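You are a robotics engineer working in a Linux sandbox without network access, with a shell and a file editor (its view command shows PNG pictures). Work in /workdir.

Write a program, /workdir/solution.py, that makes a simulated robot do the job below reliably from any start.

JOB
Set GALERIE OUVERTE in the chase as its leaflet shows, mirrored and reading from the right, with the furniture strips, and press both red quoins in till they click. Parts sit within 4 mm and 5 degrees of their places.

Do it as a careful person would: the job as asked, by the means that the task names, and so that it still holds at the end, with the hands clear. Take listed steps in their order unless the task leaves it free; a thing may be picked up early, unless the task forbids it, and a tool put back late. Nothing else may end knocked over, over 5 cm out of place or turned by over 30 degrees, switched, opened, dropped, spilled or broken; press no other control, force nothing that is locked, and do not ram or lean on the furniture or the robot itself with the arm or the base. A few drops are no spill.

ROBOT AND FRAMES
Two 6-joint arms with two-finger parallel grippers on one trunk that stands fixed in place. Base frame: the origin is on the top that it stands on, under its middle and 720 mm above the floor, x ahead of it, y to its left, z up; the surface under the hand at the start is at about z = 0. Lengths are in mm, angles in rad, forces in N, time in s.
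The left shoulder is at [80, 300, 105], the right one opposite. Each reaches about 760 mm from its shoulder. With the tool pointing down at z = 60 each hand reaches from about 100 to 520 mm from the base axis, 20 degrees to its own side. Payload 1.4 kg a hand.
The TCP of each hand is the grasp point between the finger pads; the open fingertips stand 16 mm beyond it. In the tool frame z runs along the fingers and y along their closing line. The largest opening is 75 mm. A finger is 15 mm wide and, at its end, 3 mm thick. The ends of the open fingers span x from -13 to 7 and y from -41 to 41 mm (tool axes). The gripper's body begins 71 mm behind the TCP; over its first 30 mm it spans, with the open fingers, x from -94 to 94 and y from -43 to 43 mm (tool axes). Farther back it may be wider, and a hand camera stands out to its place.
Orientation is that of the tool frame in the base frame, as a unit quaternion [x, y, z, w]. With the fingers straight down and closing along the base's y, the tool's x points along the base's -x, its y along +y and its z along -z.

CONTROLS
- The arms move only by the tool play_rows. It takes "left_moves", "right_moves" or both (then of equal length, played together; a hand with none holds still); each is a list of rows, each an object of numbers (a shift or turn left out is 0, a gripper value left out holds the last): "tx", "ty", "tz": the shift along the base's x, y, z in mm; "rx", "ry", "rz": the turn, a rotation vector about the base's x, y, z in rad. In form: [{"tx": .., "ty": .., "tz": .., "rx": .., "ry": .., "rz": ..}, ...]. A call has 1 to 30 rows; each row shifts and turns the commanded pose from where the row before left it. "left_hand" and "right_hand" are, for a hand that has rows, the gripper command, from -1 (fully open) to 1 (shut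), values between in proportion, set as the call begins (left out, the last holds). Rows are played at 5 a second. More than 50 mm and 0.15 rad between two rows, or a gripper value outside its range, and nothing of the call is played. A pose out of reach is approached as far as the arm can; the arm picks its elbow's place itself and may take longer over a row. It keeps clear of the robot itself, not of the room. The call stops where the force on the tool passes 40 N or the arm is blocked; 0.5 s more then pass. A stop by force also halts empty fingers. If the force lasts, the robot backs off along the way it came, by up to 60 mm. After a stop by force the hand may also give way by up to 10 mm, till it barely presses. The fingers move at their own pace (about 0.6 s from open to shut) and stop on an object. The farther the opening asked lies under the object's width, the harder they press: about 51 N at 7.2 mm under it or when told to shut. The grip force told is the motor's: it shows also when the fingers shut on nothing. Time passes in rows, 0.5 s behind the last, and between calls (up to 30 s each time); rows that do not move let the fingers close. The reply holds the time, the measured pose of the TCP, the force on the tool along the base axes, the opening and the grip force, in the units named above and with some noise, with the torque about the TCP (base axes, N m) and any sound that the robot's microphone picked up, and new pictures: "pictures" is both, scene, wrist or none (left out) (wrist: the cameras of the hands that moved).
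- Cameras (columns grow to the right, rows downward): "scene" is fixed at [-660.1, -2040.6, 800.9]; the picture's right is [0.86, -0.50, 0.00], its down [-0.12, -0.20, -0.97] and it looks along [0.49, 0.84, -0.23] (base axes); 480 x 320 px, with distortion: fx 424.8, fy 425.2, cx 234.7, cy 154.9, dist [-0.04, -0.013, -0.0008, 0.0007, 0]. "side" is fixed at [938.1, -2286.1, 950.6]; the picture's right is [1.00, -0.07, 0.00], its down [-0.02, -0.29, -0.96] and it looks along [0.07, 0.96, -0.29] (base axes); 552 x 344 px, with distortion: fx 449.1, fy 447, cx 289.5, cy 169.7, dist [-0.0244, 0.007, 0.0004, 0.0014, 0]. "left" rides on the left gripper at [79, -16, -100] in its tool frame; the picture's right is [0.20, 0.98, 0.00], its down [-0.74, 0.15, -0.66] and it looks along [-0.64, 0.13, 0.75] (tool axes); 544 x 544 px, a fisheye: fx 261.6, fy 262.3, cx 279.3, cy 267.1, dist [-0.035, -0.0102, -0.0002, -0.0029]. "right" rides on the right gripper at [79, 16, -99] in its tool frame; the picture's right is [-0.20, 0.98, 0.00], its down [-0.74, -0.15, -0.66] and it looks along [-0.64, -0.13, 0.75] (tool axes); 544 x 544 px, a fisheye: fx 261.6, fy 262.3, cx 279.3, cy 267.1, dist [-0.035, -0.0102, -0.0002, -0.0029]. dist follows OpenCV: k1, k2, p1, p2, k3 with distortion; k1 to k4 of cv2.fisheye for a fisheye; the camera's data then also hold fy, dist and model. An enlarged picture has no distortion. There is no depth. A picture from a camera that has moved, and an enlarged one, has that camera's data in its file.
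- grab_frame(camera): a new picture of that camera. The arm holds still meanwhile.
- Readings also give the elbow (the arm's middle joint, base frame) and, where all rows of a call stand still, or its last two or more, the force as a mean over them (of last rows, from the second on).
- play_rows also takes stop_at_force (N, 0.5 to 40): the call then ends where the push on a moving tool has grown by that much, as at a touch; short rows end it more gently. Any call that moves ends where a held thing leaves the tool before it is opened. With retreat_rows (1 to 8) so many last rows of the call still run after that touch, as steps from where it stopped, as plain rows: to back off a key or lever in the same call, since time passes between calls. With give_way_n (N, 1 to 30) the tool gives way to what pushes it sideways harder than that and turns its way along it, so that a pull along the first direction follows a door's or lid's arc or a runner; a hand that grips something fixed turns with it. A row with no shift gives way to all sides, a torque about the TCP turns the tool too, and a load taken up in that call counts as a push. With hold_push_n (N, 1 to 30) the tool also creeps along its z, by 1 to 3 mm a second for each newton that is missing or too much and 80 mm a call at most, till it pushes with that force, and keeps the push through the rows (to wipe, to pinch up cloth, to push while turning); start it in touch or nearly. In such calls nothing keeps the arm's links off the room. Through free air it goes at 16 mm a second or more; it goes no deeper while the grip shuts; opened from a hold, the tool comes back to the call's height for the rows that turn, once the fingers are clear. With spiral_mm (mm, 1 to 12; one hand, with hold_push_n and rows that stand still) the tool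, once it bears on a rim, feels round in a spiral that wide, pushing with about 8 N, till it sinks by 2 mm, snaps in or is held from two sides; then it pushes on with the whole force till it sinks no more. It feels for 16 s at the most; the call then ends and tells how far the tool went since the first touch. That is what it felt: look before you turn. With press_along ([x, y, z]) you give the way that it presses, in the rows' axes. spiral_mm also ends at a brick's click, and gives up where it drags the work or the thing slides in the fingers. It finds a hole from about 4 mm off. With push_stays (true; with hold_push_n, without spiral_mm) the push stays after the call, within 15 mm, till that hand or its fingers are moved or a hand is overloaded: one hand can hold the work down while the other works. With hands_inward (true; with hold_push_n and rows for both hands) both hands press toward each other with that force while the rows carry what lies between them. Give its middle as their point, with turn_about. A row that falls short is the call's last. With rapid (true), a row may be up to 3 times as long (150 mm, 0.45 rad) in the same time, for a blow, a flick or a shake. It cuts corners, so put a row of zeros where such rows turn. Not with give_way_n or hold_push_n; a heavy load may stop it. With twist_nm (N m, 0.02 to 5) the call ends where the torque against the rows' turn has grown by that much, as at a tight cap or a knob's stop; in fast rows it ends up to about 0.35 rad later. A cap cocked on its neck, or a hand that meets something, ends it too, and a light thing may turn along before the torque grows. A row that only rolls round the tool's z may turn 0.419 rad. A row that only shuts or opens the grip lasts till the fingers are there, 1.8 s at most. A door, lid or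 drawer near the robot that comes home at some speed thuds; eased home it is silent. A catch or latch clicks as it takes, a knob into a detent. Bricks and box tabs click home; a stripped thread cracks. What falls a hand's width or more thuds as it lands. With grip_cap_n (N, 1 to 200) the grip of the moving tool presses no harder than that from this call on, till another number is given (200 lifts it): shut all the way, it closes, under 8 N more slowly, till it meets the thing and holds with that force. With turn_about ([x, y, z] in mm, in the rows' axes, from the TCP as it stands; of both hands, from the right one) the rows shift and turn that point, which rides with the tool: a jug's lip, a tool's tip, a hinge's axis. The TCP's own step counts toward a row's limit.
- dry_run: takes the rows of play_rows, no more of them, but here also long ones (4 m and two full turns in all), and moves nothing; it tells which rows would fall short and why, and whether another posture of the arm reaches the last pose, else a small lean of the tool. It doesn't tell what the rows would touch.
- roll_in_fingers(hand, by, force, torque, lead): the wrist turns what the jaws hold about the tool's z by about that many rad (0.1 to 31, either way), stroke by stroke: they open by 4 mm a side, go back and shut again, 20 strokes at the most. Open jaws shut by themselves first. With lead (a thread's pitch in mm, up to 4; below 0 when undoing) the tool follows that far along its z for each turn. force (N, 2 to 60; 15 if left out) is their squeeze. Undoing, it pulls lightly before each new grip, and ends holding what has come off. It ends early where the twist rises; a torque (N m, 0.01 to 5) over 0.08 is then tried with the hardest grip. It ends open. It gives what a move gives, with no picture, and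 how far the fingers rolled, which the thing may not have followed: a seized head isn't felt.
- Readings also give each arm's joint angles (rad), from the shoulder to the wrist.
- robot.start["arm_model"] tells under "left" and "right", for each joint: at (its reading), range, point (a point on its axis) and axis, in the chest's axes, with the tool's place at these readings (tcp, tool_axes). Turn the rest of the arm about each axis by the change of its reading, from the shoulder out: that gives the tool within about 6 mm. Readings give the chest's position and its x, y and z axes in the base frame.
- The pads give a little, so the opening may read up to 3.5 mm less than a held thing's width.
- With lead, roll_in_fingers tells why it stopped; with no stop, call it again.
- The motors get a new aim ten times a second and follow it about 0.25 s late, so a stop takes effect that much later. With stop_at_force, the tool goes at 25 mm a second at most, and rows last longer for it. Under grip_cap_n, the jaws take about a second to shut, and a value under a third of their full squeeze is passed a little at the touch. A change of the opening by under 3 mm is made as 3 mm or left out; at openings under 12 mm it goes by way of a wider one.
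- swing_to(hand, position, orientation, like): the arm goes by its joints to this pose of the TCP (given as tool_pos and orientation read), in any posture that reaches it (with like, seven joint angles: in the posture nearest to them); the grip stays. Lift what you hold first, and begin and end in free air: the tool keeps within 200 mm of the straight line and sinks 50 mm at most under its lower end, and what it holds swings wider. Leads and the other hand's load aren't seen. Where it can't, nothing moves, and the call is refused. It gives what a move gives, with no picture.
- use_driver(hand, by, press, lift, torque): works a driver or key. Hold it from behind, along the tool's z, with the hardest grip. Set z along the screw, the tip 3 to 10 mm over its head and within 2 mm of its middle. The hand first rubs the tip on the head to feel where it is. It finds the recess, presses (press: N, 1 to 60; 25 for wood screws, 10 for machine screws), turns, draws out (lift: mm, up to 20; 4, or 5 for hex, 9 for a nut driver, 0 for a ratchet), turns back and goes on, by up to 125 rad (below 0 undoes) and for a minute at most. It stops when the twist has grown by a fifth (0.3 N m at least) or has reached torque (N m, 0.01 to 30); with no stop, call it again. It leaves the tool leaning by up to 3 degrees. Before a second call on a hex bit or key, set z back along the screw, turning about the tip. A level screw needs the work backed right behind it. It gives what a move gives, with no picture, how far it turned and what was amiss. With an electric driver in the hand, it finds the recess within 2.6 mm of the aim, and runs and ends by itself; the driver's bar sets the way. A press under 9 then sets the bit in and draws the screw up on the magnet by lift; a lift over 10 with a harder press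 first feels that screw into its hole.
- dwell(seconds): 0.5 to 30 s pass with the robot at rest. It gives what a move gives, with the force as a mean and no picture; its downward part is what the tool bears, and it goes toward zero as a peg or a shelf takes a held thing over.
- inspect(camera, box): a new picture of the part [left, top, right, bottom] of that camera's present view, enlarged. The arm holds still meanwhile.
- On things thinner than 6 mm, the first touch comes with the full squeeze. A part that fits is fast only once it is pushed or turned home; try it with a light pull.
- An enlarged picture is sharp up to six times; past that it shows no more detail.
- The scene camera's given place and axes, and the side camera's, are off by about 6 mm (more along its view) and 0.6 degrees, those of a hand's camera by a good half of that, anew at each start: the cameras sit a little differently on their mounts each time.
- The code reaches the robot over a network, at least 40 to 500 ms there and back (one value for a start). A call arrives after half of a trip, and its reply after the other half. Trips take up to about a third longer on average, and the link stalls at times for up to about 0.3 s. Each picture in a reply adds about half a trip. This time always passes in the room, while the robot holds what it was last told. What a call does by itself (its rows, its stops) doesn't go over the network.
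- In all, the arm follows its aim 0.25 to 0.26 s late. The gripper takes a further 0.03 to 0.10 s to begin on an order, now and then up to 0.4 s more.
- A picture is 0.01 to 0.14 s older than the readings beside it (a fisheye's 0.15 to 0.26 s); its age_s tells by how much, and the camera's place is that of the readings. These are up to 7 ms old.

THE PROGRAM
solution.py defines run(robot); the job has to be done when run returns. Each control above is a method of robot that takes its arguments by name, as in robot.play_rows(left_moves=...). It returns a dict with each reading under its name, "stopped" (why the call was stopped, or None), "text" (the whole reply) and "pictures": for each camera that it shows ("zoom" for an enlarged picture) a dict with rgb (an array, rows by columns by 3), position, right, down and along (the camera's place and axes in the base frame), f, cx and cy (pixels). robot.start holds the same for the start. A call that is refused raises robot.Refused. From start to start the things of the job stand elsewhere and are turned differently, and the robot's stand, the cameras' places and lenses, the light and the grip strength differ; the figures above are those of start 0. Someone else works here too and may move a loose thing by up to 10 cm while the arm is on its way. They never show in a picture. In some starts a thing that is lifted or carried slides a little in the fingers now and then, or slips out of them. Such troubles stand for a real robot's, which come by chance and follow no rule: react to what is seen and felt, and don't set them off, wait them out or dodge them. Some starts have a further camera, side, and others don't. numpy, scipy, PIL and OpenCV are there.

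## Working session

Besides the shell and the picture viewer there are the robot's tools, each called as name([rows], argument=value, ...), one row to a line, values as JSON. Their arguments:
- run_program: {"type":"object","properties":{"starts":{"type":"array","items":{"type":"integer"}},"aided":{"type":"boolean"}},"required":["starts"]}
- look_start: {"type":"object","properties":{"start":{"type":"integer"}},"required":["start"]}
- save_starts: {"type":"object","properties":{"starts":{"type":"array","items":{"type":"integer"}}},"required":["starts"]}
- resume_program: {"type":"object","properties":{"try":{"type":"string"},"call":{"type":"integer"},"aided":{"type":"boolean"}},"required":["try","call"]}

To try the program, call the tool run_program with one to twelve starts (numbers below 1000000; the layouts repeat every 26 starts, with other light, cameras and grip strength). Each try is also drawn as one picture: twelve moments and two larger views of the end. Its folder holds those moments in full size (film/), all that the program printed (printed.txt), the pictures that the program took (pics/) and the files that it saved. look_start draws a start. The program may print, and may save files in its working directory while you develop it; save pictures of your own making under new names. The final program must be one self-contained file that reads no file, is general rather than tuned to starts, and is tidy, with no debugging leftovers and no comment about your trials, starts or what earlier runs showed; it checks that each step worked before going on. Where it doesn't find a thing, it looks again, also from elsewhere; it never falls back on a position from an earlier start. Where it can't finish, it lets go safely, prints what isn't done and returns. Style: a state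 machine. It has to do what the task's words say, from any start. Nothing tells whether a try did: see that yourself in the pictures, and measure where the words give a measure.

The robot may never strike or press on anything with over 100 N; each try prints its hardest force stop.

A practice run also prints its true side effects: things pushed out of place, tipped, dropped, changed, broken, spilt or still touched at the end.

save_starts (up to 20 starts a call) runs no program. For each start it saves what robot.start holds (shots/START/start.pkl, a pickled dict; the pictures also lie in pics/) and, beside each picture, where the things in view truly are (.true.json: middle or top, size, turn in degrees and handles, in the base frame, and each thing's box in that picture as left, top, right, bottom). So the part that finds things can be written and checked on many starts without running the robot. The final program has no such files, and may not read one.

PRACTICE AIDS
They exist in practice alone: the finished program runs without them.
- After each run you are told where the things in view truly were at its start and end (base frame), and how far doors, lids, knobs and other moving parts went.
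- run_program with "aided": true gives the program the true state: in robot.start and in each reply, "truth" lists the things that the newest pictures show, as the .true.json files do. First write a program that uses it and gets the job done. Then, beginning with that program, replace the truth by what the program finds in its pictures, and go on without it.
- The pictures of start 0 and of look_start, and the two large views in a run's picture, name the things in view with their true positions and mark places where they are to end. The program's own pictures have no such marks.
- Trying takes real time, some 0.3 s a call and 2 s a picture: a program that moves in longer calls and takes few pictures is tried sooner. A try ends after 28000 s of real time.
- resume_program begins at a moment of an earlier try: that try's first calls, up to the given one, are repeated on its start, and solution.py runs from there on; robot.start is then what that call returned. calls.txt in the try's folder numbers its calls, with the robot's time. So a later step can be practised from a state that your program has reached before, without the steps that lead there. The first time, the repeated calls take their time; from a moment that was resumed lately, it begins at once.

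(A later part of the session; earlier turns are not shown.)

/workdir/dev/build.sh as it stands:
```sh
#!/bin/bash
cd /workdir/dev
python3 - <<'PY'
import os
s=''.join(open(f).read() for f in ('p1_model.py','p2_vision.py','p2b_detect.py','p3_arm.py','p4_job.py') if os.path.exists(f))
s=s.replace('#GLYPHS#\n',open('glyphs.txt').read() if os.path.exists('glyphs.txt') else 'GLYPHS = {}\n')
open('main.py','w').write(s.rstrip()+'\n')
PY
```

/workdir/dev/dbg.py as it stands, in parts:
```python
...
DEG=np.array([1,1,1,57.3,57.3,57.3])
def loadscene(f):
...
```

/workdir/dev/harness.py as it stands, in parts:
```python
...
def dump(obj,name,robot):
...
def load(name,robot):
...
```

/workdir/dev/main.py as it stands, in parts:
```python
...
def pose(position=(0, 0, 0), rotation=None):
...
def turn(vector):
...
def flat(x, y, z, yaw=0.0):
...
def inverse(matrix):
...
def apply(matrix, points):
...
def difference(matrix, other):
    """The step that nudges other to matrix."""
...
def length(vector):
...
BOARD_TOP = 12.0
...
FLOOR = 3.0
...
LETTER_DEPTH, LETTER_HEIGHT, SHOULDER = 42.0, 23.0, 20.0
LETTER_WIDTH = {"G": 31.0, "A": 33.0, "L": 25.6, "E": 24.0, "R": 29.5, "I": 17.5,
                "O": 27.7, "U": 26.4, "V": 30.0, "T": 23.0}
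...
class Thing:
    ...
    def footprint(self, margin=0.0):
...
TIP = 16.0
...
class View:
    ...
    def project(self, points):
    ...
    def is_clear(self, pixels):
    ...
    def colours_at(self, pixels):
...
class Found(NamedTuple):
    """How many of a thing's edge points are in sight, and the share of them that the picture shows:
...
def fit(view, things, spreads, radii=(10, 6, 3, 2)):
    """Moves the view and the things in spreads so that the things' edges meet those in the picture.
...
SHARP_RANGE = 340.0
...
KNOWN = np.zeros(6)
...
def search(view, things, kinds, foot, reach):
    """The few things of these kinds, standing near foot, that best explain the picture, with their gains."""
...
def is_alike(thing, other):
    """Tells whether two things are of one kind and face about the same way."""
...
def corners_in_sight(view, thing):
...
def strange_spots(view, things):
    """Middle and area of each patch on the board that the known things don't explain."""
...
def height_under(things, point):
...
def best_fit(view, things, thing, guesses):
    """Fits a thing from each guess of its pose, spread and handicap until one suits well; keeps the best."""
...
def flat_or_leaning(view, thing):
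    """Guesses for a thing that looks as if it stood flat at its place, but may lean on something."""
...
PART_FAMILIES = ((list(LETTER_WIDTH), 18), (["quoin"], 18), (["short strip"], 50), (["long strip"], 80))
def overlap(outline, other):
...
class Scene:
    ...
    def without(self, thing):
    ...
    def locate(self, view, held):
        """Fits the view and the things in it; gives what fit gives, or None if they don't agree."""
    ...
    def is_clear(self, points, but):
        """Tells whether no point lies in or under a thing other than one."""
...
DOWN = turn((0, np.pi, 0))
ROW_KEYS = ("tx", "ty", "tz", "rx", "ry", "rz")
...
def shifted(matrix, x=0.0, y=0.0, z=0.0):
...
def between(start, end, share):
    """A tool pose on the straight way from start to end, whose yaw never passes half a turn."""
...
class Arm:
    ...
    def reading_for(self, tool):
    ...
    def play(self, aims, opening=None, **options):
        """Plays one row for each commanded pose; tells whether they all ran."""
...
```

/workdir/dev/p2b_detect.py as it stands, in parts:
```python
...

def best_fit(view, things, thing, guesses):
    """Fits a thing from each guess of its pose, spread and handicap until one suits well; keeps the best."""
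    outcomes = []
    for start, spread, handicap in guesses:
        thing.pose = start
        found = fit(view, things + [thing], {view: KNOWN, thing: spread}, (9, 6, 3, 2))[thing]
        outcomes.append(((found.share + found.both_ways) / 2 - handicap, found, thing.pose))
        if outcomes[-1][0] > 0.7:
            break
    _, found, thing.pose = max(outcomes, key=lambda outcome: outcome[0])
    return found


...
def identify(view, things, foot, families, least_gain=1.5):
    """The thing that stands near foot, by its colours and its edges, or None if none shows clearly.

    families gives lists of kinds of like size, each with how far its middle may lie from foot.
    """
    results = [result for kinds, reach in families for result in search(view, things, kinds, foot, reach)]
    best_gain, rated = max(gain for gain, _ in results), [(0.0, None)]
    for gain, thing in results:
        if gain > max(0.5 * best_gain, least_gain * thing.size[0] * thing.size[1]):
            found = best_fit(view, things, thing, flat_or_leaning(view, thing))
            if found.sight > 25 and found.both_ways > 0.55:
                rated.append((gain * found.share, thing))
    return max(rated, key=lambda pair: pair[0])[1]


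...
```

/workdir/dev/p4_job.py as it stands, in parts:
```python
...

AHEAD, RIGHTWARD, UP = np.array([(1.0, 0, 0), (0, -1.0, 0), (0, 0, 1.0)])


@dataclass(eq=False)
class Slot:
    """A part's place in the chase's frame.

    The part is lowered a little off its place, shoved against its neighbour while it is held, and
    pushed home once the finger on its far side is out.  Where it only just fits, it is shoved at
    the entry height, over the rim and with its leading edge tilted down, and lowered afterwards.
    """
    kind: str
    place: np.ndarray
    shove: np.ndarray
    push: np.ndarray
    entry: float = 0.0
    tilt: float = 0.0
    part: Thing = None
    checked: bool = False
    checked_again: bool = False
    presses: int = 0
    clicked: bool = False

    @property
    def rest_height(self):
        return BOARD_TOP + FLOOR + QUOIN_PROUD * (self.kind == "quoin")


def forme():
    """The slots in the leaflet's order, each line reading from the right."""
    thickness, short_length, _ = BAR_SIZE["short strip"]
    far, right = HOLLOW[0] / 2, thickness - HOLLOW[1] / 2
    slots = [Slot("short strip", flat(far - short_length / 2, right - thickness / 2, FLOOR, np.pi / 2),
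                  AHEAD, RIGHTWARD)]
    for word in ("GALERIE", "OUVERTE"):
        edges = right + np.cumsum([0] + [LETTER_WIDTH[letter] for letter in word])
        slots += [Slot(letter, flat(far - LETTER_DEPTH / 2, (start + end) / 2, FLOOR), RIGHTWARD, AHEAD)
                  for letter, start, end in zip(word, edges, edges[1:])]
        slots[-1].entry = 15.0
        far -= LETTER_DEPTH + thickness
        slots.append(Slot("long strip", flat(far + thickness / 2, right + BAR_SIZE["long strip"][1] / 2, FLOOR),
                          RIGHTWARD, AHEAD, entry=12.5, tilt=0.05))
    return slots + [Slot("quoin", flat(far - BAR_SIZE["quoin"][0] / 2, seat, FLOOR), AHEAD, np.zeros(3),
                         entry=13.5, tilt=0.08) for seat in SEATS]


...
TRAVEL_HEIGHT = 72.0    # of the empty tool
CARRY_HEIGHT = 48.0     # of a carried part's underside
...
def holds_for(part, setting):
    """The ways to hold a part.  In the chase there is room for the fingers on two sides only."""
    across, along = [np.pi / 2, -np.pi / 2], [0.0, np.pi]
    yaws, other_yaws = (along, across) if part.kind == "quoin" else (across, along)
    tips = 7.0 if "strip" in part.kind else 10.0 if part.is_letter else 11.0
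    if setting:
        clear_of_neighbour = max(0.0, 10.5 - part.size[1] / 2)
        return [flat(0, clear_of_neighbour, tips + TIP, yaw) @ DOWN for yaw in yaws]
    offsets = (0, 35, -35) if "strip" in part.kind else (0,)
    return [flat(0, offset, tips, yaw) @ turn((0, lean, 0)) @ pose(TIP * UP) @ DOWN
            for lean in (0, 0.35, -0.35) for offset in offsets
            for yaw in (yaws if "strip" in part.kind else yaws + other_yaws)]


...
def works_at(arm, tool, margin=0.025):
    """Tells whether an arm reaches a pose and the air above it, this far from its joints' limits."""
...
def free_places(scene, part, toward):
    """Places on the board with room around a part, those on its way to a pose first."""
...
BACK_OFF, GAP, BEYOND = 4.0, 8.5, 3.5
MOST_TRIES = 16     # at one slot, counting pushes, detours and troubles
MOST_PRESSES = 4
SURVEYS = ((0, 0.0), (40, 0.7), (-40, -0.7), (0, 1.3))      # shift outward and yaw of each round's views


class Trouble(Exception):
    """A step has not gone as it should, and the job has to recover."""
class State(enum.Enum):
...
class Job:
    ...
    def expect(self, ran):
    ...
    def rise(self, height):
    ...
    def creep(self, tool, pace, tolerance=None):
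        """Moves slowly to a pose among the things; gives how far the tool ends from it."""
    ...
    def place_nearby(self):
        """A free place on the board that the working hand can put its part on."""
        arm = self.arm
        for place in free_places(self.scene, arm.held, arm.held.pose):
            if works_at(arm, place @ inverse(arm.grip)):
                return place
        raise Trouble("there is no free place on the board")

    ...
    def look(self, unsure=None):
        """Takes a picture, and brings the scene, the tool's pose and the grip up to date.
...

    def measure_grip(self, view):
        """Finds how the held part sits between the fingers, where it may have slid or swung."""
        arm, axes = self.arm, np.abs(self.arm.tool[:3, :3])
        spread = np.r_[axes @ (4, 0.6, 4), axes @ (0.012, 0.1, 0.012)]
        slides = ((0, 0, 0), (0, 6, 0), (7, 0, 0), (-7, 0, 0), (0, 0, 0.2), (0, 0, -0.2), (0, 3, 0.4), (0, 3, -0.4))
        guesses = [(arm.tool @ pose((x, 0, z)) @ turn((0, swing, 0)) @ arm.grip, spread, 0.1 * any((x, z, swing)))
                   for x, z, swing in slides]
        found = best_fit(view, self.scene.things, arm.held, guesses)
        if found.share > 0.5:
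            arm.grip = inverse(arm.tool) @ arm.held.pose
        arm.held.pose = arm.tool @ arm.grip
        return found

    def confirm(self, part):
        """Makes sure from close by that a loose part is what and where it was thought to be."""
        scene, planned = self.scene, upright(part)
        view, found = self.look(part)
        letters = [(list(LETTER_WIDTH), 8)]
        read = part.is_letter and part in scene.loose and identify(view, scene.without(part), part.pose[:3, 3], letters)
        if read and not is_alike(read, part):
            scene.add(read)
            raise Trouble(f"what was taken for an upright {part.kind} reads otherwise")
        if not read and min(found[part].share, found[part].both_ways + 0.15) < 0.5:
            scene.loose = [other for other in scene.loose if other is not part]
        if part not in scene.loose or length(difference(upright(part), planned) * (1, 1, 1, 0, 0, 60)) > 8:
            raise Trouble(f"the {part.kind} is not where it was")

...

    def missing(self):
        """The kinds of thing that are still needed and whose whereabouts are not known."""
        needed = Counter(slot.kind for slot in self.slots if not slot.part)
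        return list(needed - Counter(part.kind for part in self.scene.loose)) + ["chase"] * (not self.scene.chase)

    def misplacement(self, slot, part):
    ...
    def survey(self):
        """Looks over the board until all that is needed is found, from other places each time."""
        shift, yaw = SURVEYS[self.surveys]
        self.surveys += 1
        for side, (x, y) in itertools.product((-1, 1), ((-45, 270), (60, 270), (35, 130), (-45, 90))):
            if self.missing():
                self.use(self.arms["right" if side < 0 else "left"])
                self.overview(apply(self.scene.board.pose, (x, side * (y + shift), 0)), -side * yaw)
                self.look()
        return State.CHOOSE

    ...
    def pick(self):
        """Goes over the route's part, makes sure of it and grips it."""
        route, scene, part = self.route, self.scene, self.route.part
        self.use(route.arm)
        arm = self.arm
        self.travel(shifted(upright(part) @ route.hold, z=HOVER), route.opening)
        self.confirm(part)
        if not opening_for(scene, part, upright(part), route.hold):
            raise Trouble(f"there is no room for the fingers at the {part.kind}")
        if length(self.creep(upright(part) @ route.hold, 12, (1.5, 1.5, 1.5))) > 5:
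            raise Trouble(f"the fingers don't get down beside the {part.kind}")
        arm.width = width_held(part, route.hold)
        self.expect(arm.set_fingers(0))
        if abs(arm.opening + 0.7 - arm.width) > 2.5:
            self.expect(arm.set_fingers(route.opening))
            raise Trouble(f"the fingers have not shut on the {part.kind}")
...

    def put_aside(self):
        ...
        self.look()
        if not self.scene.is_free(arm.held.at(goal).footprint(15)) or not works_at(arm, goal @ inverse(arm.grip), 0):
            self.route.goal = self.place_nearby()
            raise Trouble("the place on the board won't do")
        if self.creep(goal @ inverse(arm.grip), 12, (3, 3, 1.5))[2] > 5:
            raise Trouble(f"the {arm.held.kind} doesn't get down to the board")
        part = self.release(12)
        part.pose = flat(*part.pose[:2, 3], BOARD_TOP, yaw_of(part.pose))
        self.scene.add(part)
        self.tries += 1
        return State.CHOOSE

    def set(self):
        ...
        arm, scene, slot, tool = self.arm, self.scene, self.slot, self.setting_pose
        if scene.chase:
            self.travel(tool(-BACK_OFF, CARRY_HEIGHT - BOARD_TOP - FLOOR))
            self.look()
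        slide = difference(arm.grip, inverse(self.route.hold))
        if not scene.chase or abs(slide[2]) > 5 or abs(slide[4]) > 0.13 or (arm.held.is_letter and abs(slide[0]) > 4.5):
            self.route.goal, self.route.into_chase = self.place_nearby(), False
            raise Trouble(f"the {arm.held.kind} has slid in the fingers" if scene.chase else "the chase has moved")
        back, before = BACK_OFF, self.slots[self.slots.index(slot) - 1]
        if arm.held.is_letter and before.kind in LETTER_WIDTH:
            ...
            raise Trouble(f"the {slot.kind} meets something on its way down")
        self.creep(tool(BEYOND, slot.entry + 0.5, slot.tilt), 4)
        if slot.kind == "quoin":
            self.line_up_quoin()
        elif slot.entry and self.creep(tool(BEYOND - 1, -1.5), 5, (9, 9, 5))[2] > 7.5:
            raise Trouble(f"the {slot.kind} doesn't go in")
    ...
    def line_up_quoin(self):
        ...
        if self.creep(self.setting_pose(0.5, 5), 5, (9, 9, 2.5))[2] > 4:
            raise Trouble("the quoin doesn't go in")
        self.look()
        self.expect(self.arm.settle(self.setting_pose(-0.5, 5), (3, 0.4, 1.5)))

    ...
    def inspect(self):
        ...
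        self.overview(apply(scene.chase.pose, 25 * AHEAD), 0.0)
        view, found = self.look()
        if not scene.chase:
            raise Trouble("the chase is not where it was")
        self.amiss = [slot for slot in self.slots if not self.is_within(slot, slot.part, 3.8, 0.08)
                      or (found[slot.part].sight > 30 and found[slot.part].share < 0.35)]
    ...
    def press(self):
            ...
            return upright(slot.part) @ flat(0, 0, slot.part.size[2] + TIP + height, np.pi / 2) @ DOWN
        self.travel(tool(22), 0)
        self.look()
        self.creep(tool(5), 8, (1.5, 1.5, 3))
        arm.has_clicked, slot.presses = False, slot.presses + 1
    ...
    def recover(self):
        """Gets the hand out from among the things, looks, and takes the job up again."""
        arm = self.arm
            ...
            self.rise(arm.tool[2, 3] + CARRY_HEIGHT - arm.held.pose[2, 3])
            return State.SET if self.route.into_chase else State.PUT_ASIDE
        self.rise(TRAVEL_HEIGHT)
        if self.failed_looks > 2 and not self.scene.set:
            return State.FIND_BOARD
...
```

View /tmp/m.png

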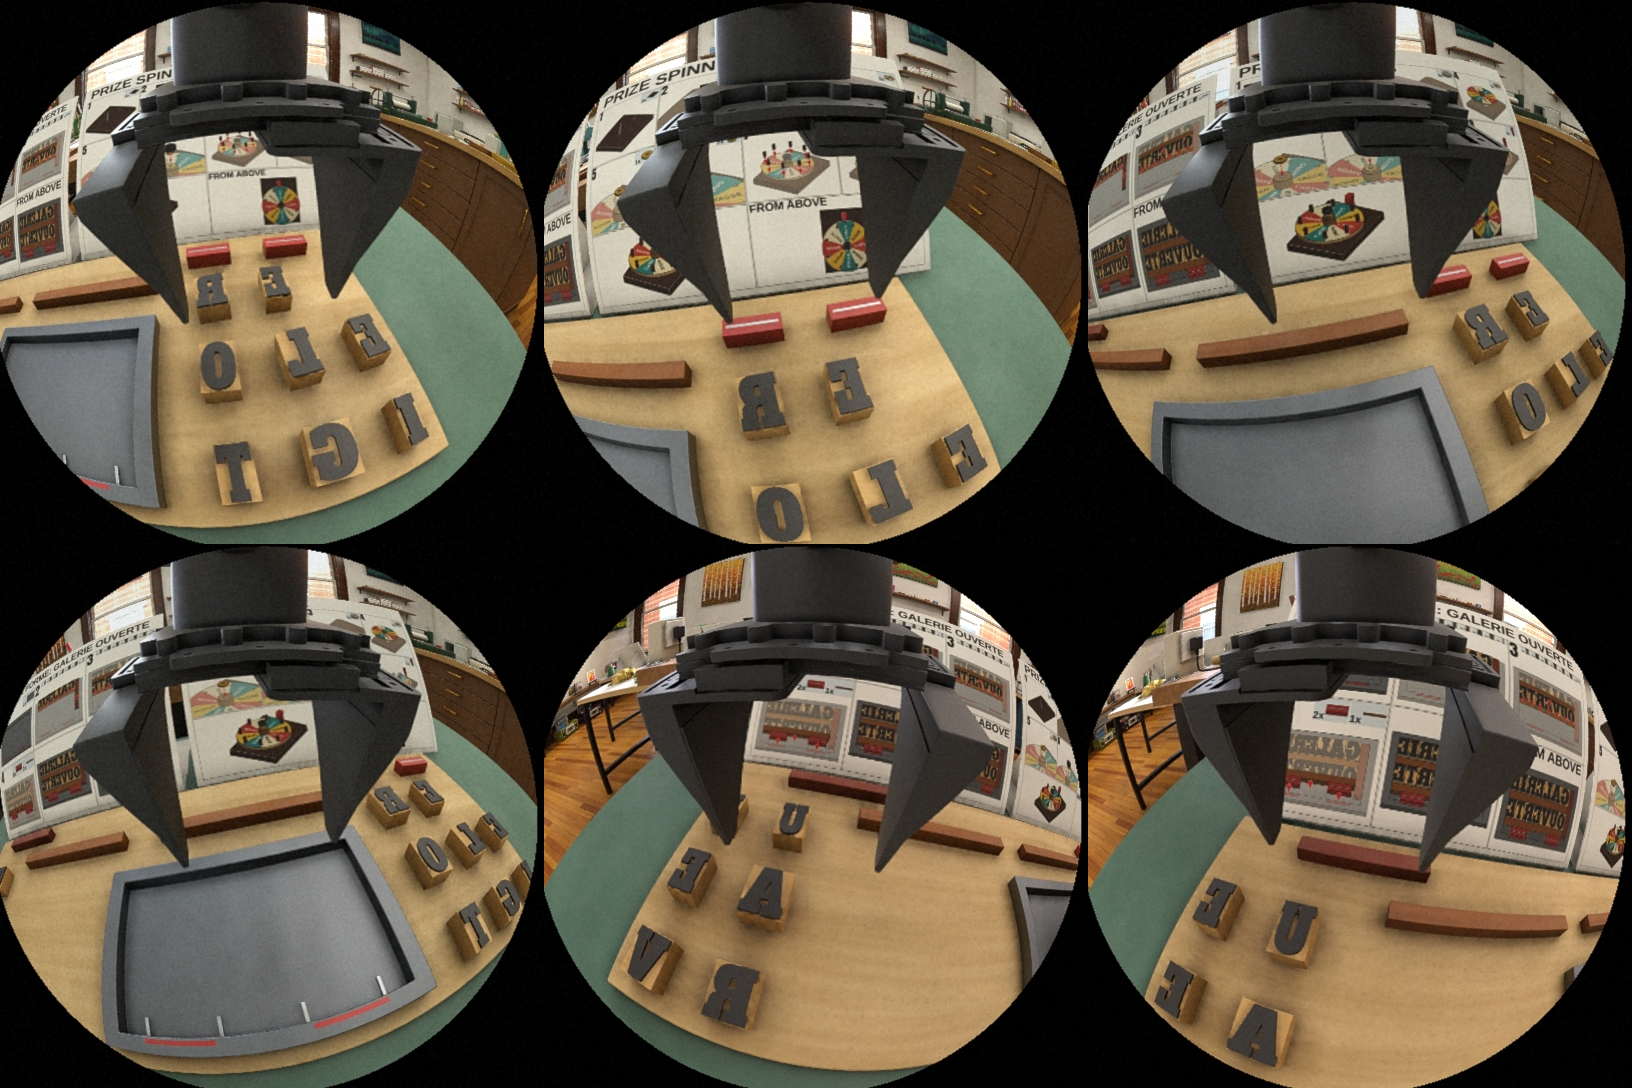

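```bash
cd /workdir/dev; cat > lf.py <<'E'
from dbg import *
import glob
for run in ('024_start10','024_start11','024_start12','024_start17','024_start18'):
    fs=sorted(glob.glob('../runs/%s/l*.pkl'%run)); V=[]
    for f in fs[:16]:
        r=loadscene(f)
        if r and not r[2]:
            v,sc,h=r; 
            if sc.locate(v,h): V.append(v)
    B=sc.board.pose
    for name,(y0,y1) in (('right',(-330,-60)),('left',(80,350))):
        best=[]
        for foot in range(160,260,4):
            for lean in range(0,50,3):
                s,y=np.meshgrid(np.arange(20,200,2.),np.arange(y0,y1,2.),indexing='ij'); a=np.radians(lean)
                P=apply(B,np.c_[foot+s.ravel()*np.sin(a),y.ravel(),s.ravel()*np.cos(a)])
                G=[];Mk=[]
                for v in V:
                    px=v.project(P); ok=v.is_clear(px)
                    if ok.sum()>1000:
                        g=np.log(v.colours_at(px.reshape(*s.shape,2)).mean(2)+10); g=cv2.GaussianBlur(g,(0,0),1.5)-cv2.GaussianBlur(g,(0,0),8); G.append(g.ravel()); Mk.append(ok)
                num=den=0
                for i in range(len(G)):
                    for j in range(i):
                        m=Mk[i]&Mk[j]; num+=(G[i][m]*G[j][m]).sum(); den+=np.sqrt((G[i][m]**2).sum()*(G[j][m]**2).sum())
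                best.append((num/max(den,1e-9),foot,lean))
        print(run,name,[(round(float(a),2),b,c) for a,b,c in sorted(best)[::-1][:3]])
E
timeout 550 python3 lf.py
```

```text
024_start10 right [(0.9, 172, 27), (0.9, 168, 30), (0.89, 168, 33)]
024_start10 left [(0.95, 172, 30), (0.95, 176, 27), (0.94, 168, 33)]
024_start11 right [(0.88, 180, 27), (0.87, 184, 24), (0.87, 176, 30)]
024_start11 left [(0.94, 188, 30), (0.94, 192, 27), (0.93, 184, 33)]
024_start12 right [(0.88, 200, 30), (0.88, 204, 27), (0.88, 196, 33)]
024_start12 left [(0.94, 184, 30), (0.94, 180, 33), (0.94, 184, 27)]
024_start17 right [(0.89, 180, 30), (0.89, 176, 33), (0.88, 184, 27)]
024_start17 left [(0.94, 176, 30), (0.94, 172, 33), (0.93, 180, 27)]
024_start18 right [(0.87, 184, 30), (0.87, 188, 27), (0.86, 188, 24)]
024_start18 left [(0.94, 196, 30), (0.94, 192, 33), (0.93, 200, 27)]
```

```bash
cd /workdir/dev
cat > t_grip.py <<'E'
"""capture range of the grip measurement: belief offset by a made-up slide"""
from dbg import *
import glob,random,time
from multiprocessing import Pool
def guesses(tool,g,slides,h):
    axes=np.abs(tool[:3,:3]); spread=np.r_[axes@(4,.6,4),axes@(.012,.1,.012)]
    return [(tool@pose((x,0,z))@turn((0,sw,0))@g,spread,h*any((x,z,sw))) for x,z,sw in slides]
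def bf(view,things,thing,G,enough):
    out=[]
    for start,spread,hc in G:
        thing.pose=start; f=fit(view,things+[thing],{view:KNOWN,thing:spread},(9,6,3,2))[thing]
        out.append(((f.share+f.both_ways)/2-hc,f,thing.pose))
        if out[-1][0]>enough: break
    return max(out,key=lambda o:o[0])
OLD=((0,0,0),(0,6,0),(7,0,0),(-7,0,0),(0,0,.2),(0,0,-.2),(0,3,.4),(0,3,-.4))
NEW=((0,0,0),(0,5,0),(0,10,0),(7,0,0),(-7,0,0),(0,0,.2),(0,0,-.2),(0,3,.4),(0,3,-.4))
def work(f):
    r=loadscene(f)
    if not r or not r[2]: return []
    v,sc,held=r
    if not sc.locate(v,held): return []
    tool=v.pose@inverse(v.d['mount']); h=held[0]; g0=inverse(v.d['pose']@inverse(v.d['mount']))@h.pose
    if h.kind=='quoin' and h.pose[2,3]<30: return []
    res=[]
    for name,S,en,hc in (('old',OLD,.7,.1),('new',NEW,.95,.07)):
        for sl in ((0,0,0),(0,4,0),(0,8,0),(0,12,0),(8,0,0),(-8,0,0),(0,0,.25)):
            g=inverse(pose((sl[0],0,sl[1]))@turn((0,sl[2],0)))@g0
            s,fo,p=bf(v,sc.things,h,guesses(tool,g,S,hc),en)
            if fo.share<=.5: p=tool@g
            res.append((name,sl,'letter' if h.is_letter else h.kind,difference(inverse(tool)@p,g0)*DEG,fo.share,f))
    return res
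if __name__=='__main__':
    fs=[f for f in glob.glob('../runs/02[24]_*/l*.pkl') if 'start18' not in f]; random.seed(1); random.shuffle(fs)
    with Pool(2) as P: R=sum(P.map(work,fs[:700],chunksize=10),[])
    pickle.dump(R,open('/tmp/grip.pkl','wb'))
    for k in ('letter','long strip','short strip','quoin'):
        for sl in sorted({r[1] for r in R}):
            o=[]
            for name in('old','new'):
                E=np.array([r[3] for r in R if r[:3]==(name,sl,k)])
                if len(E): bad=(np.abs(E[:,0])>3.5)|(np.abs(E[:,2])>4)|(np.abs(E[:,4])>5); o.append('%s %d/%d med x%.1f z%.1f'%(name,bad.sum(),len(E),np.median(E[:,0]),np.median(E[:,2])))
            print(k,sl,o)
E
export OMP_NUM_THREADS=1 OPENBLAS_NUM_THREADS=1; time timeout 570 python3 t_grip.py
```

```text
letter (-8, 0, 0) ['old 1/127 med x-0.2 z-0.2', 'new 1/127 med x-0.2 z-0.2']
letter (0, 0, 0) ['old 1/127 med x-0.2 z-0.1', 'new 2/127 med x-0.2 z-0.1']
letter (0, 0, 0.25) ['old 7/127 med x-0.5 z0.1', 'new 2/127 med x-0.4 z0.0']
letter (0, 4, 0) ['old 1/127 med x0.1 z-0.7', 'new 1/127 med x0.0 z-0.6']
letter (0, 8, 0) ['old 5/127 med x0.2 z-1.0', 'new 5/127 med x0.1 z-0.6']
letter (0, 12, 0) ['old 4/127 med x0.2 z-0.9', 'new 4/127 med x0.0 z-0.7']
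letter (8, 0, 0) ['old 4/127 med x-0.5 z0.2', 'new 3/127 med x-0.4 z0.1']
long strip (-8, 0, 0) ['old 0/17 med x-0.5 z0.7', 'new 0/17 med x-0.5 z0.7']
long strip (0, 0, 0) ['old 0/17 med x-0.6 z0.7', 'new 0/17 med x-0.6 z0.7']
long strip (0, 0, 0.25) ['old 1/17 med x-0.7 z0.5', 'new 0/17 med x-0.6 z0.5']
long strip (0, 4, 0) ['old 0/17 med x-0.6 z-0.3', 'new 0/17 med x-0.6 z-0.3']
long strip (0, 8, 0) ['old 3/17 med x-0.9 z-0.9', 'new 2/17 med x-0.8 z-0.7']
long strip (0, 12, 0) ['old 9/17 med x-1.0 z-4.0', 'new 5/17 med x-0.9 z-1.9']
long strip (8, 0, 0) ['old 0/17 med x-0.6 z0.7', 'new 0/17 med x-0.6 z0.7']
short strip (-8, 0, 0) ['old 1/15 med x-0.5 z0.1', 'new 0/15 med x-0.6 z0.2']
short strip (0, 0, 0) ['old 0/15 med x-0.6 z0.3', 'new 0/15 med x-0.6 z0.3']
short strip (0, 0, 0.25) ['old 0/15 med x-0.7 z0.3', 'new 0/15 med x-0.7 z1.2']
short strip (0, 4, 0) ['old 0/15 med x-0.5 z0.0', 'new 0/15 med x-0.5 z0.0']
short strip (0, 8, 0) ['old 0/15 med x-0.5 z-0.3', 'new 0/15 med x-0.5 z0.3']
short strip (0, 12, 0) ['old 5/15 med x0.1 z-3.3', 'new 0/15 med x-0.5 z0.1']
short strip (8, 0, 0) ['old 0/15 med x-0.6 z0.3', 'new 1/15 med x-0.6 z0.3']
quoin (-8, 0, 0) ['old 0/9 med x-0.6 z-0.3', 'new 0/9 med x-0.6 z-0.3']
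quoin (0, 0, 0) ['old 0/9 med x-0.9 z0.4', 'new 0/9 med x-0.9 z0.4']
quoin (0, 0, 0.25) ['old 0/9 med x-0.8 z0.2', 'new 0/9 med x-0.8 z-0.1']
quoin (0, 4, 0) ['old 0/9 med x-0.3 z-0.9', 'new 0/9 med x-0.3 z-0.9']
quoin (0, 8, 0) ['old 1/9 med x-0.4 z-0.7', 'new 1/9 med x-0.4 z-0.7']
quoin (0, 12, 0) ['old 0/9 med x-0.1 z-1.2', 'new 0/9 med x-0.5 z-0.5']
quoin (8, 0, 0) ['old 0/9 med x-1.1 z0.6', 'new 0/9 med x-1.1 z0.6']
real	3m10.294s
user	6m12.824s
sys	0m0.772s
```

```bash
cd /workdir/dev; cat t_id2.py; echo ------; cat t_survey.py; echo -----; cat t_col.py | head -30
```

```text
from dbg import *
import glob,re,time
from multiprocessing import Pool
cv2.setNumThreads(1)
def one(a):
    run,c,kind,xy=a
    v,sc,held=loadscene('../runs/%s/l%03d.pkl'%(run,c))
    part=min(sc.loose,key=lambda t:length(t.pose[:2,3]-xy)); q=sc.locate(v,[])
    f=best_fit(v,sc.without(part),part,[(part.pose,SLID,0)]); t0=time.time()
    r=identify(v,sc.without(part),part.pose[:3,3],[(list(LETTER_WIDTH),8)])
    return run[-2:],c,kind,f,r and r.kind,r and is_alike(r,part),r and (difference(r.pose,part.pose)*DEG).round(1),time.time()-t0
jobs=[]
for run in('016_start0','018_start21','018_start4','018_start5','017_start1','017_start2'):
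    T=open('../runs/%s/printed.txt'%run).read()
    for m in re.finditer(r'route \w+ ([A-Z]) \[\s*(\S+)\s+(\S+?)\s*\].*?look c(\d+)',T,re.S): jobs.append((run,int(m[4]),m[1],np.array([float(m[2]),float(m[3])])))
R=Pool(2).map(one,jobs); print(len(R),np.mean([r[-1] for r in R]))
for r in R:
    if not r[5] or r[3].share<.65 or abs(r[6][2])>1: print(r[:3],np.array(r[3]),r[4:7])
------
from dbg import *
import glob,time
sc=None
for f in sorted(glob.glob(sys.argv[1]+'/l*.pkl'))[:int(sys.argv[2])]:
    v,W,sp=loadlook(f)
    if not W: continue
    sc=sc or Scene(W[0]); old=list(sc.things); t0=time.time()
    q=sc.locate(v,[]); sc.forget_missing(v,[],q); sc.discover(v,[])
    print(f[-7:-4],'%.1fs'%(time.time()-t0),'NEW',[(t.kind,*t.pose[:2,3].round().tolist()) for t in sc.things if t not in old],'GONE',[(t.kind,*t.pose[:2,3].round().tolist()) for t in old if t not in sc.things],len(sc.things))
-----
from dbg import *
import json,glob
def trueworld(s):
    for f in glob.glob('/workdir/shots/%d/pics/*.true.json'%s):
        j=json.load(open(f))
        for t in (j if isinstance(j,list) else j['things']):
            if 'chase' in t['name']: tr=t
    c=tr['centre']; F=flat(c[0],c[1],0,D(tr['yaw']+90))@inverse(flat(288,-114,0))
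    W=world0()
    for t in W: t.pose=F@t.pose
    return W
if __name__=='__main__':
  out={}
  for s in range(28):
    st=pickle.load(open('/workdir/shots/%d/start.pkl'%s,'rb')); W=trueworld(s)
    for h in('right','left'):
        p=st['pictures'][h]; C=camera_pose(p); m=inverse(toolpose(st,h))@C; v=View(p,C,m,75)
        gain=v.rgb[400,270]/np.maximum(p['rgb'][400,270],1)
        sp={t:RESTING*2 for t in W}; sp[v]=3*CAMERA
        q=fit(v,W,sp,(30,24,18,12,7,4,2)); n=sum(a.sight for a in q.values()); sh=sum(a.sight*a.share for a in q.values())/n
        yy,xx=np.nonzero(v.clear); rays=v.rays(np.c_[xx,yy].astype(float)); d,o,c=cast(W,v.eye,rays)
        P=v.eye+d[:,None]*rays; ok=(d<330)&(P[:,0]<500)&(np.abs(P[:,1]+45)<470)
        lab=np.full(v.clear.shape,-1); lab[yy[ok],xx[ok]]=c[ok]; med={}
        for name,i in [(k+sfx,MATERIAL[k]+j) for k in MATERIAL for j,sfx in((0,''),(1,'_s'))]:
            mk=cv2.erode(np.uint8(lab==i),np.ones((5,5)))>0
            if mk.sum()>20: med[name]=np.median(p['rgb'][mk],axis=0)
        out[s,h]=med
        print(s,h[0],'%.2f'%sh,'wb',(med['board']*gain).round(),*['%s %s'%(k,med[k].astype(int)) for k in('board','table','iron','ink') if k in med])
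  pickle.dump(out,open('/tmp/cols.pkl','wb'))
```

```bash
cd /workdir/dev; cat > t_id3.py <<'E'
"""identification benchmark: drop one known loose part from a logged look and find it again"""
from dbg import *
import glob,random
from multiprocessing import Pool
cv2.setNumThreads(1)
def work(f):
    r=loadscene(f)
    if not r or r[2] or not r[1].loose: return []
    v,sc,_=r; q=sc.locate(v,[])
    if not q: return []
    rnd=random.Random(f); tool=(v.pose@inverse(v.d['mount']))[:3,3]
    c=[p for p in sc.loose if corners_in_sight(v,p).all() and length(p.centre-v.eye)<SHARP_RANGE and q[p].share>.3]
    if not c: return []
    near=min(c,key=lambda p:length((p.centre-tool)[:2])); out=[]
    for part in {near,rnd.choice(c)}:
        W=sc.without(part); todo=[('disc',(*s[:2],height_under(W,s)),PART_FAMILIES) for s,a in strange_spots(v,W) if overlap(part.footprint(8),flat(0,0,0)[:3,3][:2]+s[:2]+np.array([(0,0),(1,0),(0,1.)]))>0][:1]
        if part is near and part.is_letter and length((part.centre-tool)[:2])<12: todo.append(('conf',part.pose[:3,3],[(list(LETTER_WIDTH),8)]))
        for mode,foot,fam in todo:
            res=[x for k,reach in fam for x in search(v,W,k,foot,reach)]; bg=max(g for g,_ in res); R=[]
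            for g,t in res:
                if g>max(.5*bg,1.5*t.size[0]*t.size[1]):
                    fo=best_fit(v,W,t,flat_or_leaning(v,t)); R.append((g,fo,t.kind,is_alike(t,part) and length(t.centre-part.centre)<6))
            out.append((mode,f,part.kind,length(part.centre-v.eye),R))
    return out
if __name__=='__main__':
    fs=[f for f in glob.glob('../runs/02[24]_*/l*.pkl') if not('start19' in f and int(f[-7:-4])>393)]; random.seed(1); random.shuffle(fs)
    with Pool(2) as P: R=sum(P.map(work,fs[:900],chunksize=10),[])
    pickle.dump(R,open('/tmp/id3.pkl','wb')); print(len(R))
E
export OMP_NUM_THREADS=1 OPENBLAS_NUM_THREADS=1; time timeout 1500 python3 t_id3.py
```

```text
766
real	8m48.283s
user	17m15.244s
sys	0m8.090s
```

```bash
cd /workdir/dev; cat > t_id3b.py <<'E'
from dbg import *
import collections
R=pickle.load(open('/tmp/id3.pkl','rb'))
def old(C):
    c=[x for x in C if x[1].sight>25 and x[1].both_ways>.55]
    return max(c,key=lambda x:x[0]*x[1].share,default=None)
def mk(p,gate):
    def f(C):
        b=max(C,key=lambda x:x[0]*x[1].share**p,default=None)
        return b if b and b[1].sight>25 and b[1].both_ways>gate else None
    return f
def mk2(p,gate,m):
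    def f(C):
        r=lambda x:x[0]*x[1].share**p
        b=max([x for x in C if x[1].sight>25 and x[1].both_ways>gate],key=r,default=None)
        return b if b and all(r(x)*m<r(b) for x in C if x is not b and x[2] in LETTER_WIDTH) else None
    return f
for mode in('disc','conf'):
  for name,rule in [('old',old)]+[('best p%g g%g'%(p,g),mk(p,g)) for p in(.5,1,2) for g in(.45,.55)]+[('mk2 p%g g%g m%g'%(p,g,m),mk2(p,g,m)) for p in(.5,1) for g in(.45,.5) for m in(1,1.05,1.1)]:
    c=collections.Counter(); w=[]
    for m,f,k,d,C in R:
        if m==mode:
            b=rule(C); c['none' if not b else 'ok' if b[3] else 'WRONG']+=1
            if b and not b[3]: w.append(k+'>'+b[2])
    print(mode,name,dict(c),w)
E
python3 t_id3b.py
```

```text
disc old {'ok': 585, 'WRONG': 4, 'none': 1} ['U>O', 'V>L', 'R>U', 'A>V']
disc best p0.5 g0.45 {'ok': 587, 'WRONG': 3} ['V>L', 'R>U', 'A>V']
disc best p0.5 g0.55 {'ok': 585, 'none': 2, 'WRONG': 3} ['V>L', 'R>U', 'A>V']
disc best p1 g0.45 {'ok': 587, 'WRONG': 3} ['V>L', 'R>U', 'A>V']
disc best p1 g0.55 {'ok': 585, 'none': 2, 'WRONG': 3} ['V>L', 'R>U', 'A>V']
disc best p2 g0.45 {'ok': 586, 'WRONG': 4} ['V>L', 'R>U', 'A>V', 'E>U']
disc best p2 g0.55 {'ok': 584, 'none': 2, 'WRONG': 4} ['V>L', 'R>U', 'A>V', 'E>U']
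disc mk2 p0.5 g0.45 m1 {'ok': 587, 'WRONG': 3} ['V>L', 'R>U', 'A>V']
disc mk2 p0.5 g0.45 m1.05 {'ok': 581, 'WRONG': 1, 'none': 8} ['V>L']
disc mk2 p0.5 g0.45 m1.1 {'ok': 564, 'none': 26} []
disc mk2 p0.5 g0.5 m1 {'ok': 587, 'WRONG': 3} ['V>L', 'R>U', 'A>V']
disc mk2 p0.5 g0.5 m1.05 {'ok': 581, 'WRONG': 1, 'none': 8} ['V>L']
disc mk2 p0.5 g0.5 m1.1 {'ok': 564, 'none': 26} []
disc mk2 p1 g0.45 m1 {'ok': 587, 'WRONG': 3} ['V>L', 'R>U', 'A>V']
disc mk2 p1 g0.45 m1.05 {'ok': 585, 'WRONG': 1, 'none': 4} ['V>L']
disc mk2 p1 g0.45 m1.1 {'ok': 581, 'none': 9} []
disc mk2 p1 g0.5 m1 {'ok': 587, 'WRONG': 3} ['V>L', 'R>U', 'A>V']
disc mk2 p1 g0.5 m1.05 {'ok': 585, 'WRONG': 1, 'none': 4} ['V>L']
disc mk2 p1 g0.5 m1.1 {'ok': 581, 'none': 9} []
conf old {'ok': 174, 'WRONG': 1, 'none': 1} ['U>O']
conf best p0.5 g0.45 {'ok': 176} []
conf best p0.5 g0.55 {'ok': 174, 'none': 2} []
conf best p1 g0.45 {'ok': 176} []
conf best p1 g0.55 {'ok': 174, 'none': 2} []
conf best p2 g0.45 {'ok': 176} []
conf best p2 g0.55 {'ok': 174, 'none': 2} []
conf mk2 p0.5 g0.45 m1 {'ok': 176} []
conf mk2 p0.5 g0.45 m1.05 {'ok': 174, 'none': 2} []
conf mk2 p0.5 g0.45 m1.1 {'ok': 174, 'none': 2} []
conf mk2 p0.5 g0.5 m1 {'ok': 176} []
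conf mk2 p0.5 g0.5 m1.05 {'ok': 174, 'none': 2} []
conf mk2 p0.5 g0.5 m1.1 {'ok': 174, 'none': 2} []
conf mk2 p1 g0.45 m1 {'ok': 176} []
conf mk2 p1 g0.45 m1.05 {'ok': 174, 'none': 2} []
conf mk2 p1 g0.45 m1.1 {'ok': 174, 'none': 2} []
conf mk2 p1 g0.5 m1 {'ok': 176} []
conf mk2 p1 g0.5 m1.05 {'ok': 174, 'none': 2} []
conf mk2 p1 g0.5 m1.1 {'ok': 174, 'none': 2} []
```

```bash
cd /workdir/dev; python3 - <<'E'
def sub(f,*pairs):
    s=open(f).read()
    for a,b in pairs:
        assert s.count(a)==1,(f,a,s.count(a))
        s=s.replace(a,b)
    open(f,'w').write(s)
sub('p2b_detect.py',
('def best_fit(view, things, thing, guesses):','def best_fit(view, things, thing, guesses, enough=0.7):'),
('        if outcomes[-1][0] > 0.7:\n','        if outcomes[-1][0] > enough:\n'),
('''    best_gain, rated = max(gain for gain, _ in results), [(0.0, None)]
''','''    best_gain, rated = max(gain for gain, _ in results), [(0.0, Found(), None)] * 2
'''),
('''            if found.sight > 25 and found.both_ways > 0.55:
                rated.append((gain * found.share, thing))
    return max(rated, key=lambda pair: pair[0])[1]
''','''            rated.append((gain * found.share, found, thing))
    (rival_merit, _, _), (merit, found, thing) = sorted(rated, key=lambda rating: rating[0])[-2:]
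    is_clear = found.sight > 25 and found.both_ways > 0.5 and not (thing.is_letter and rival_merit > 0.9 * merit)
    return thing if is_clear else None
'''))
sub('p4_job.py',
('''    the entry height, over the rim and with its leading edge tilted down, and lowered afterwards.
''','''    the entry height, over the rim and with its leading edge tilted down, and lowered afterwards.
    slack is the sum of the small gaps between it and the start of its line.
'''),
('''    tilt: float = 0.0
    part''','''    tilt: float = 0.0
    slack: float = 0.0
    part'''),
('''        edges = right + np.cumsum([0] + [LETTER_WIDTH[letter] for letter in word])
        slots += [Slot(letter, flat(far - LETTER_DEPTH / 2, (start + end) / 2, FLOOR), RIGHTWARD, AHEAD)
                  for letter, start, end in zip(word, edges, edges[1:])]
''','''        edge = right
        for count, letter in enumerate(word, 1):
            edge += LETTER_GAP + LETTER_WIDTH[letter]
            place = flat(far - LETTER_DEPTH / 2, edge - LETTER_WIDTH[letter] / 2, FLOOR)
            slots.append(Slot(letter, place, RIGHTWARD, AHEAD, slack=count * LETTER_GAP))
'''),
('''(0, 0, 1.0)])

''','''(0, 0, 1.0)])
LETTER_GAP = 0.27

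'''),
('''    tips = 7.0 if "strip" in part.kind else 10.0 if part.is_letter else 11.0
    if setting:
        clear_of_neighbour = max(0.0, 10.5 - part.size[1] / 2)
        return [flat(0, clear_of_neighbour, tips + TIP, yaw) @ DOWN for yaw in yaws]
    offsets = (0, 35, -35) if "strip" in part.kind else (0,)
    return [flat(0, offset, tips, yaw) @ turn((0, lean, 0)) @ pose(TIP * UP) @ DOWN
            for lean in (0, 0.35, -0.35) for offset in offsets
''','''    if setting:
        clear_of_neighbour = max(0.0, 10.5 - part.size[1] / 2)
        tips = (5.0, 8.0) if "strip" in part.kind else (7.0, 11.0) if part.is_letter else (8.5, 11.5)
        return [flat(0, clear_of_neighbour, height + TIP, yaw) @ DOWN for height in tips for yaw in yaws]
    offsets = (0, 35, -35) if "strip" in part.kind else (0,)
    return [flat(0, offset, height, yaw) @ turn((0, lean, 0)) @ pose(TIP * UP) @ DOWN
            for height in (5.0, 11.0) for lean in (0, 0.35, -0.35) for offset in offsets
'''),
('''        """A free place on the board that the working hand can put its part on."""
        arm = self.arm
        for place in free_places(self.scene, arm.held, arm.held.pose):
            if works_at(arm, place @ inverse(arm.grip)):
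''','''        """Another free place on the board that the working hand can put its part on."""
        arm = self.arm
        for place in free_places(self.scene, arm.held, arm.held.pose):
            if length((place - arm.held.pose)[:2, 3]) > 30 and works_at(arm, place @ inverse(arm.grip)):
'''),
('''        slides = ((0, 0, 0), (0, 6, 0), (7, 0, 0), (-7, 0, 0), (0, 0, 0.2), (0, 0, -0.2), (0, 3, 0.4), (0, 3, -0.4))
        guesses = [(arm.tool @ pose((x, 0, z)) @ turn((0, swing, 0)) @ arm.grip, spread, 0.1 * any((x, z, swing)))
                   for x, z, swing in slides]
        found = best_fit(view, self.scene.things, arm.held, guesses)
''','''        guesses = [(arm.tool @ pose((x, 0, z)) @ turn((0, swing, 0)) @ arm.grip, spread, 0.08 * any((x, z, swing)))
                   for x, z, swing in SLIDES]
        found = best_fit(view, self.scene.things, arm.held, guesses, 0.92)
'''),
('''MOST_PRESSES = 4
''','''MOST_PRESSES = 4
# Ways in which a held part may have slid: along the tool's x and z, and about its y.
SLIDES = ((0, 0, 0), (0, 5, 0), (0, 10, 0), (7, 0, 0), (-7, 0, 0),
          (0, 0, 0.2), (0, 0, -0.2), (0, 3, 0.4), (0, 3, -0.4))
'''),
('''        shift, yaw = SURVEYS[self.surveys]
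        self.surveys += 1
''','''        shift, yaw = SURVEYS[self.surveys]
        self.surveys += 1
        misread = self.at_hand() - self.needed()
        self.scene.loose = [part for part in self.scene.loose if part.kind not in misread]
'''),
('''    def missing(self):
        """The kinds of thing that are still needed and whose whereabouts are not known."""
        needed = Counter(slot.kind for slot in self.slots if not slot.part)
        return list(needed - Counter(part.kind for part in self.scene.loose)) + ["chase"] * (not self.scene.chase)
''','''    def needed(self):
        return Counter(slot.kind for slot in self.slots if not slot.part)

    def at_hand(self):
        return Counter(part.kind for part in self.scene.loose)

    def missing(self):
        """The kinds of thing that are still needed and whose whereabouts are not known."""
        return list(self.needed() - self.at_hand()) + ["chase"] * (not self.scene.chase)
'''),
('''            self.route.goal = self.place_nearby()
            raise Trouble("the place on the board won't do")
        if self.creep(goal @ inverse(arm.grip), 12, (3, 3, 1.5))[2] > 5:
            raise Trouble(f"the {arm.held.kind} doesn't get down to the board")
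''','''            raise Trouble("the place on the board won't do")
        early = self.creep(goal @ inverse(arm.grip), 12, (3, 3, 1.5))[2]
        if early > 14:
            raise Trouble(f"the {arm.held.kind} doesn't get down to the board")
        if early > 4:
            self.creep(shifted(goal, z=early - 2) @ inverse(arm.grip), 12)
'''),
('''        if scene.chase:
            self.travel(tool(-BACK_OFF, CARRY_HEIGHT - BOARD_TOP - FLOOR))
            self.look()
        slide = difference(arm.grip, inverse(self.route.hold))
        if not scene.chase or abs(slide[2]) > 5 or abs(slide[4]) > 0.13 or (arm.held.is_letter and abs(slide[0]) > 4.5):
            self.route.goal, self.route.into_chase = self.place_nearby(), False
            raise Trouble(f"the {arm.held.kind} has slid in the fingers" if scene.chase else "the chase has moved")
''','''        self.travel(tool(-BACK_OFF, CARRY_HEIGHT - BOARD_TOP - FLOOR))
        self.look_at_chase()
        slide = difference(arm.grip, inverse(self.route.hold))
        if abs(slide[2]) > 5 or abs(slide[4]) > 0.13 or ("strip" not in slot.kind and abs(slide[0]) > 4.5):
            raise Trouble(f"the {slot.kind} has slid in the fingers")
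'''),
('''        self.creep(tool(BEYOND, slot.entry + 0.5, slot.tilt), 4)
''','''        self.creep(tool(slot.slack + BEYOND, slot.entry + 0.5, slot.tilt), 4)
'''),
('''self.creep(tool(BEYOND - 1, -1.5), 5, (9, 9, 5))''','''self.creep(tool(slot.slack + BEYOND - 1, -1.5), 5, (9, 9, 5))'''),
('''            raise Trouble("the quoin doesn't go in")
        self.look()
''','''            raise Trouble("the quoin doesn't go in")
        self.look_at_chase()
'''),
('''        view, found = self.look(part)
        if not scene.chase:
            raise Trouble("the chase is not where it was")
''','''        view, found = self.look_at_chase(part)
'''),
('''        view, found = self.look()
        if not scene.chase:
            raise Trouble("the chase is not where it was")
''','''        _, found = self.look_at_chase()
'''),
('''        self.travel(tool(22), 0)
        self.look()
''','''        self.travel(tool(22), 0)
        self.look_at_chase()
'''),
('''    def measure_grip(self, view):''','''    def look_at_chase(self, unsure=None):
        was = self.scene.chase
        view, found = self.look(unsure)
        if self.scene.chase is not was:
            raise Trouble("the chase is not where it was")
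        return view, found

    def measure_grip(self, view):'''),
('''            return State.SET if self.route.into_chase else State.PUT_ASIDE
        self.rise(TRAVEL_HEIGHT)
''','''            self.route.goal = self.place_nearby()
            return State.PUT_ASIDE
        self.rise(TRAVEL_HEIGHT)
'''),
('''        self.confirm(part)
        if not opening_for''','''        self.confirm(part)
        if not scene.chase:
            raise Trouble("the chase is not where it was")
        if not opening_for'''),
('''        """Gets the hand out from among the things, looks, and takes the job up again."""''',
'''        """Gets the hand out from among the things, puts down what it holds or else looks anew."""'''),
)
E
./build.sh; cat > inj.py <<'E'
"""dev fault injection for the recovery code: opens the fingers during a chosen carry"""
import wrap
from dbg import *
def drop_during(job,share,opening=None):
    """the next travel with a held part lets go after this share of the way"""
    orig=job.travel
    def travel(tool,op=None):
        A=job.arm
        if not A.held: return orig(tool,op)
        del job.travel
        job.rise(min(tool[2,3],TRAVEL_HEIGHT))
        start,goal=A.aim,A.reading_for(tool); n=max(int(length(difference(goal,start)[:3])/30),2)
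        aims=[between(start,goal,s) for s in np.arange(1,n+1)/n]; k=int(round(share*n))
        rows=[dict(zip(ROW_KEYS,difference(a,b).tolist())) for b,a in zip([start]+aims,aims)]
        w=A.opening
        if k>2: A.play(aims[:k-2])
        A.play(aims[max(k-2,0):],w+8); print('   INJECTED drop of',A.held.kind,'at about',(aims[min(k,n-1)])[:2,3].round())
        A.play([A.aim],0); job.expect(True)
    job.travel=travel
E
ls ../runs/024_start14/ck*CHOOSE* | xargs -n1 basename | tr '\n' ' '; grep -E "route" ../runs/024_start14/log.txt | cut -c1-110
```

```text
ck022_CHOOSE.pkl ck038_CHOOSE.pkl ck050_CHOOSE.pkl ck074_CHOOSE.pkl ck097_CHOOSE.pkl ck110_CHOOSE.pkl ck136_CHOOSE.pkl ck159_CHOOSE.pkl ck182_CHOOSE.pkl ck205_CHOOSE.pkl ck227_CHOOSE.pkl ck250_CHOOSE.pkl ck274_CHOOSE.pkl ck300_CHOOSE.pkl ck313_CHOOSE.pkl ck339_CHOOSE.pkl ck352_CHOOSE.pkl ck375_CHOOSE.pkl ck388_CHOOSE.pkl ck414_CHOOSE.pkl ck427_CHOOSE.pkl ck455_CHOOSE.pkl ck477_CHOOSE.pkl ck494_CHOOSE.pkl ck520_CHOOSE.pkl ck534_CHOOSE.pkl ck563_CHOOSE.pkl ck582_CHOOSE.pkl ck603_CHOOSE.pkl    route left short strip [478. 189.] toolyaw 90 open 39.00000000000003 ('aside', array([329.,  28.]), -90) 1.
   route right short strip [329.  29.] toolyaw -0 open 39.00000000000003 chase 0.0s
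   route right G [ 237. -373.] toolyaw 87 open 64.0 chase 0.0s
   route left A [313. 224.] toolyaw 90 open 64.0 ('aside', array([254.,  53.]), -45) 0.9s
   route right A [253.  53.] toolyaw 45 open 64.0 chase 0.0s
   route right L [ 318. -371.] toolyaw 93 open 64.0 chase 0.0s
   route right E [ 398. -371.] toolyaw 89 open 64.0 chase 0.0s
   route right R [ 397. -311.] toolyaw 93 open 64.0 chase 0.0s
   route right I [ 237. -432.] toolyaw 88 open 64.0 chase 0.0s
   route right E [ 318. -431.] toolyaw 92 open 64.0 chase 0.0s
   route right long strip [ 431. -161.] toolyaw 90 open 39.00000000000004 chase 0.0s
   route right O [ 317. -311.] toolyaw 88 open 64.0 chase 0.0s
   route left U [393. 224.] toolyaw -89 open 64.0 ('aside', array([304.,  53.]), 45) 0.5s
   route right U [303.  54.] toolyaw 135 open 64.0 chase 0.0s
   route left V [232. 287.] toolyaw 87 open 64.0 ('aside', array([254.,  53.]), -45) 0.4s
   route right V [254.  53.] toolyaw 45 open 64.0 chase 0.0s
   route left E [313. 288.] toolyaw 91 open 64.0 ('aside', array([254.,  53.]), -45) 0.7s
   route right E [254.  54.] toolyaw 45 open 64.0 chase 0.0s
   route left R [234. 223.] toolyaw -88 open 64.0 ('aside', array([254.,  53.]), 45) 0.4s
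   route right R [254.  53.] toolyaw 135 open 64.0 chase 0.0s
   route right T [ 237. -313.] toolyaw 89 open 64.0 chase 0.0s
   route left E [393. 289.] toolyaw -89 open 64.0 ('aside', array([304.,  53.]), 45) 0.5s
   route right E [304.  54.] toolyaw 135 open 64.0 chase 0.0s
   route left long strip [430.  69.] toolyaw 90 open 39.00000000000004 ('aside', array([304.,  28.]), -90) 1.0
   route right long strip [305.  28.] toolyaw 0 open 39.00000000000004 chase 0.0s
   route right quoin [ 468. -311.] toolyaw 1 open 72.0 chase 0.0s
   route right quoin [ 468. -402.] toolyaw 0 open 72.0 chase 0.0s
```

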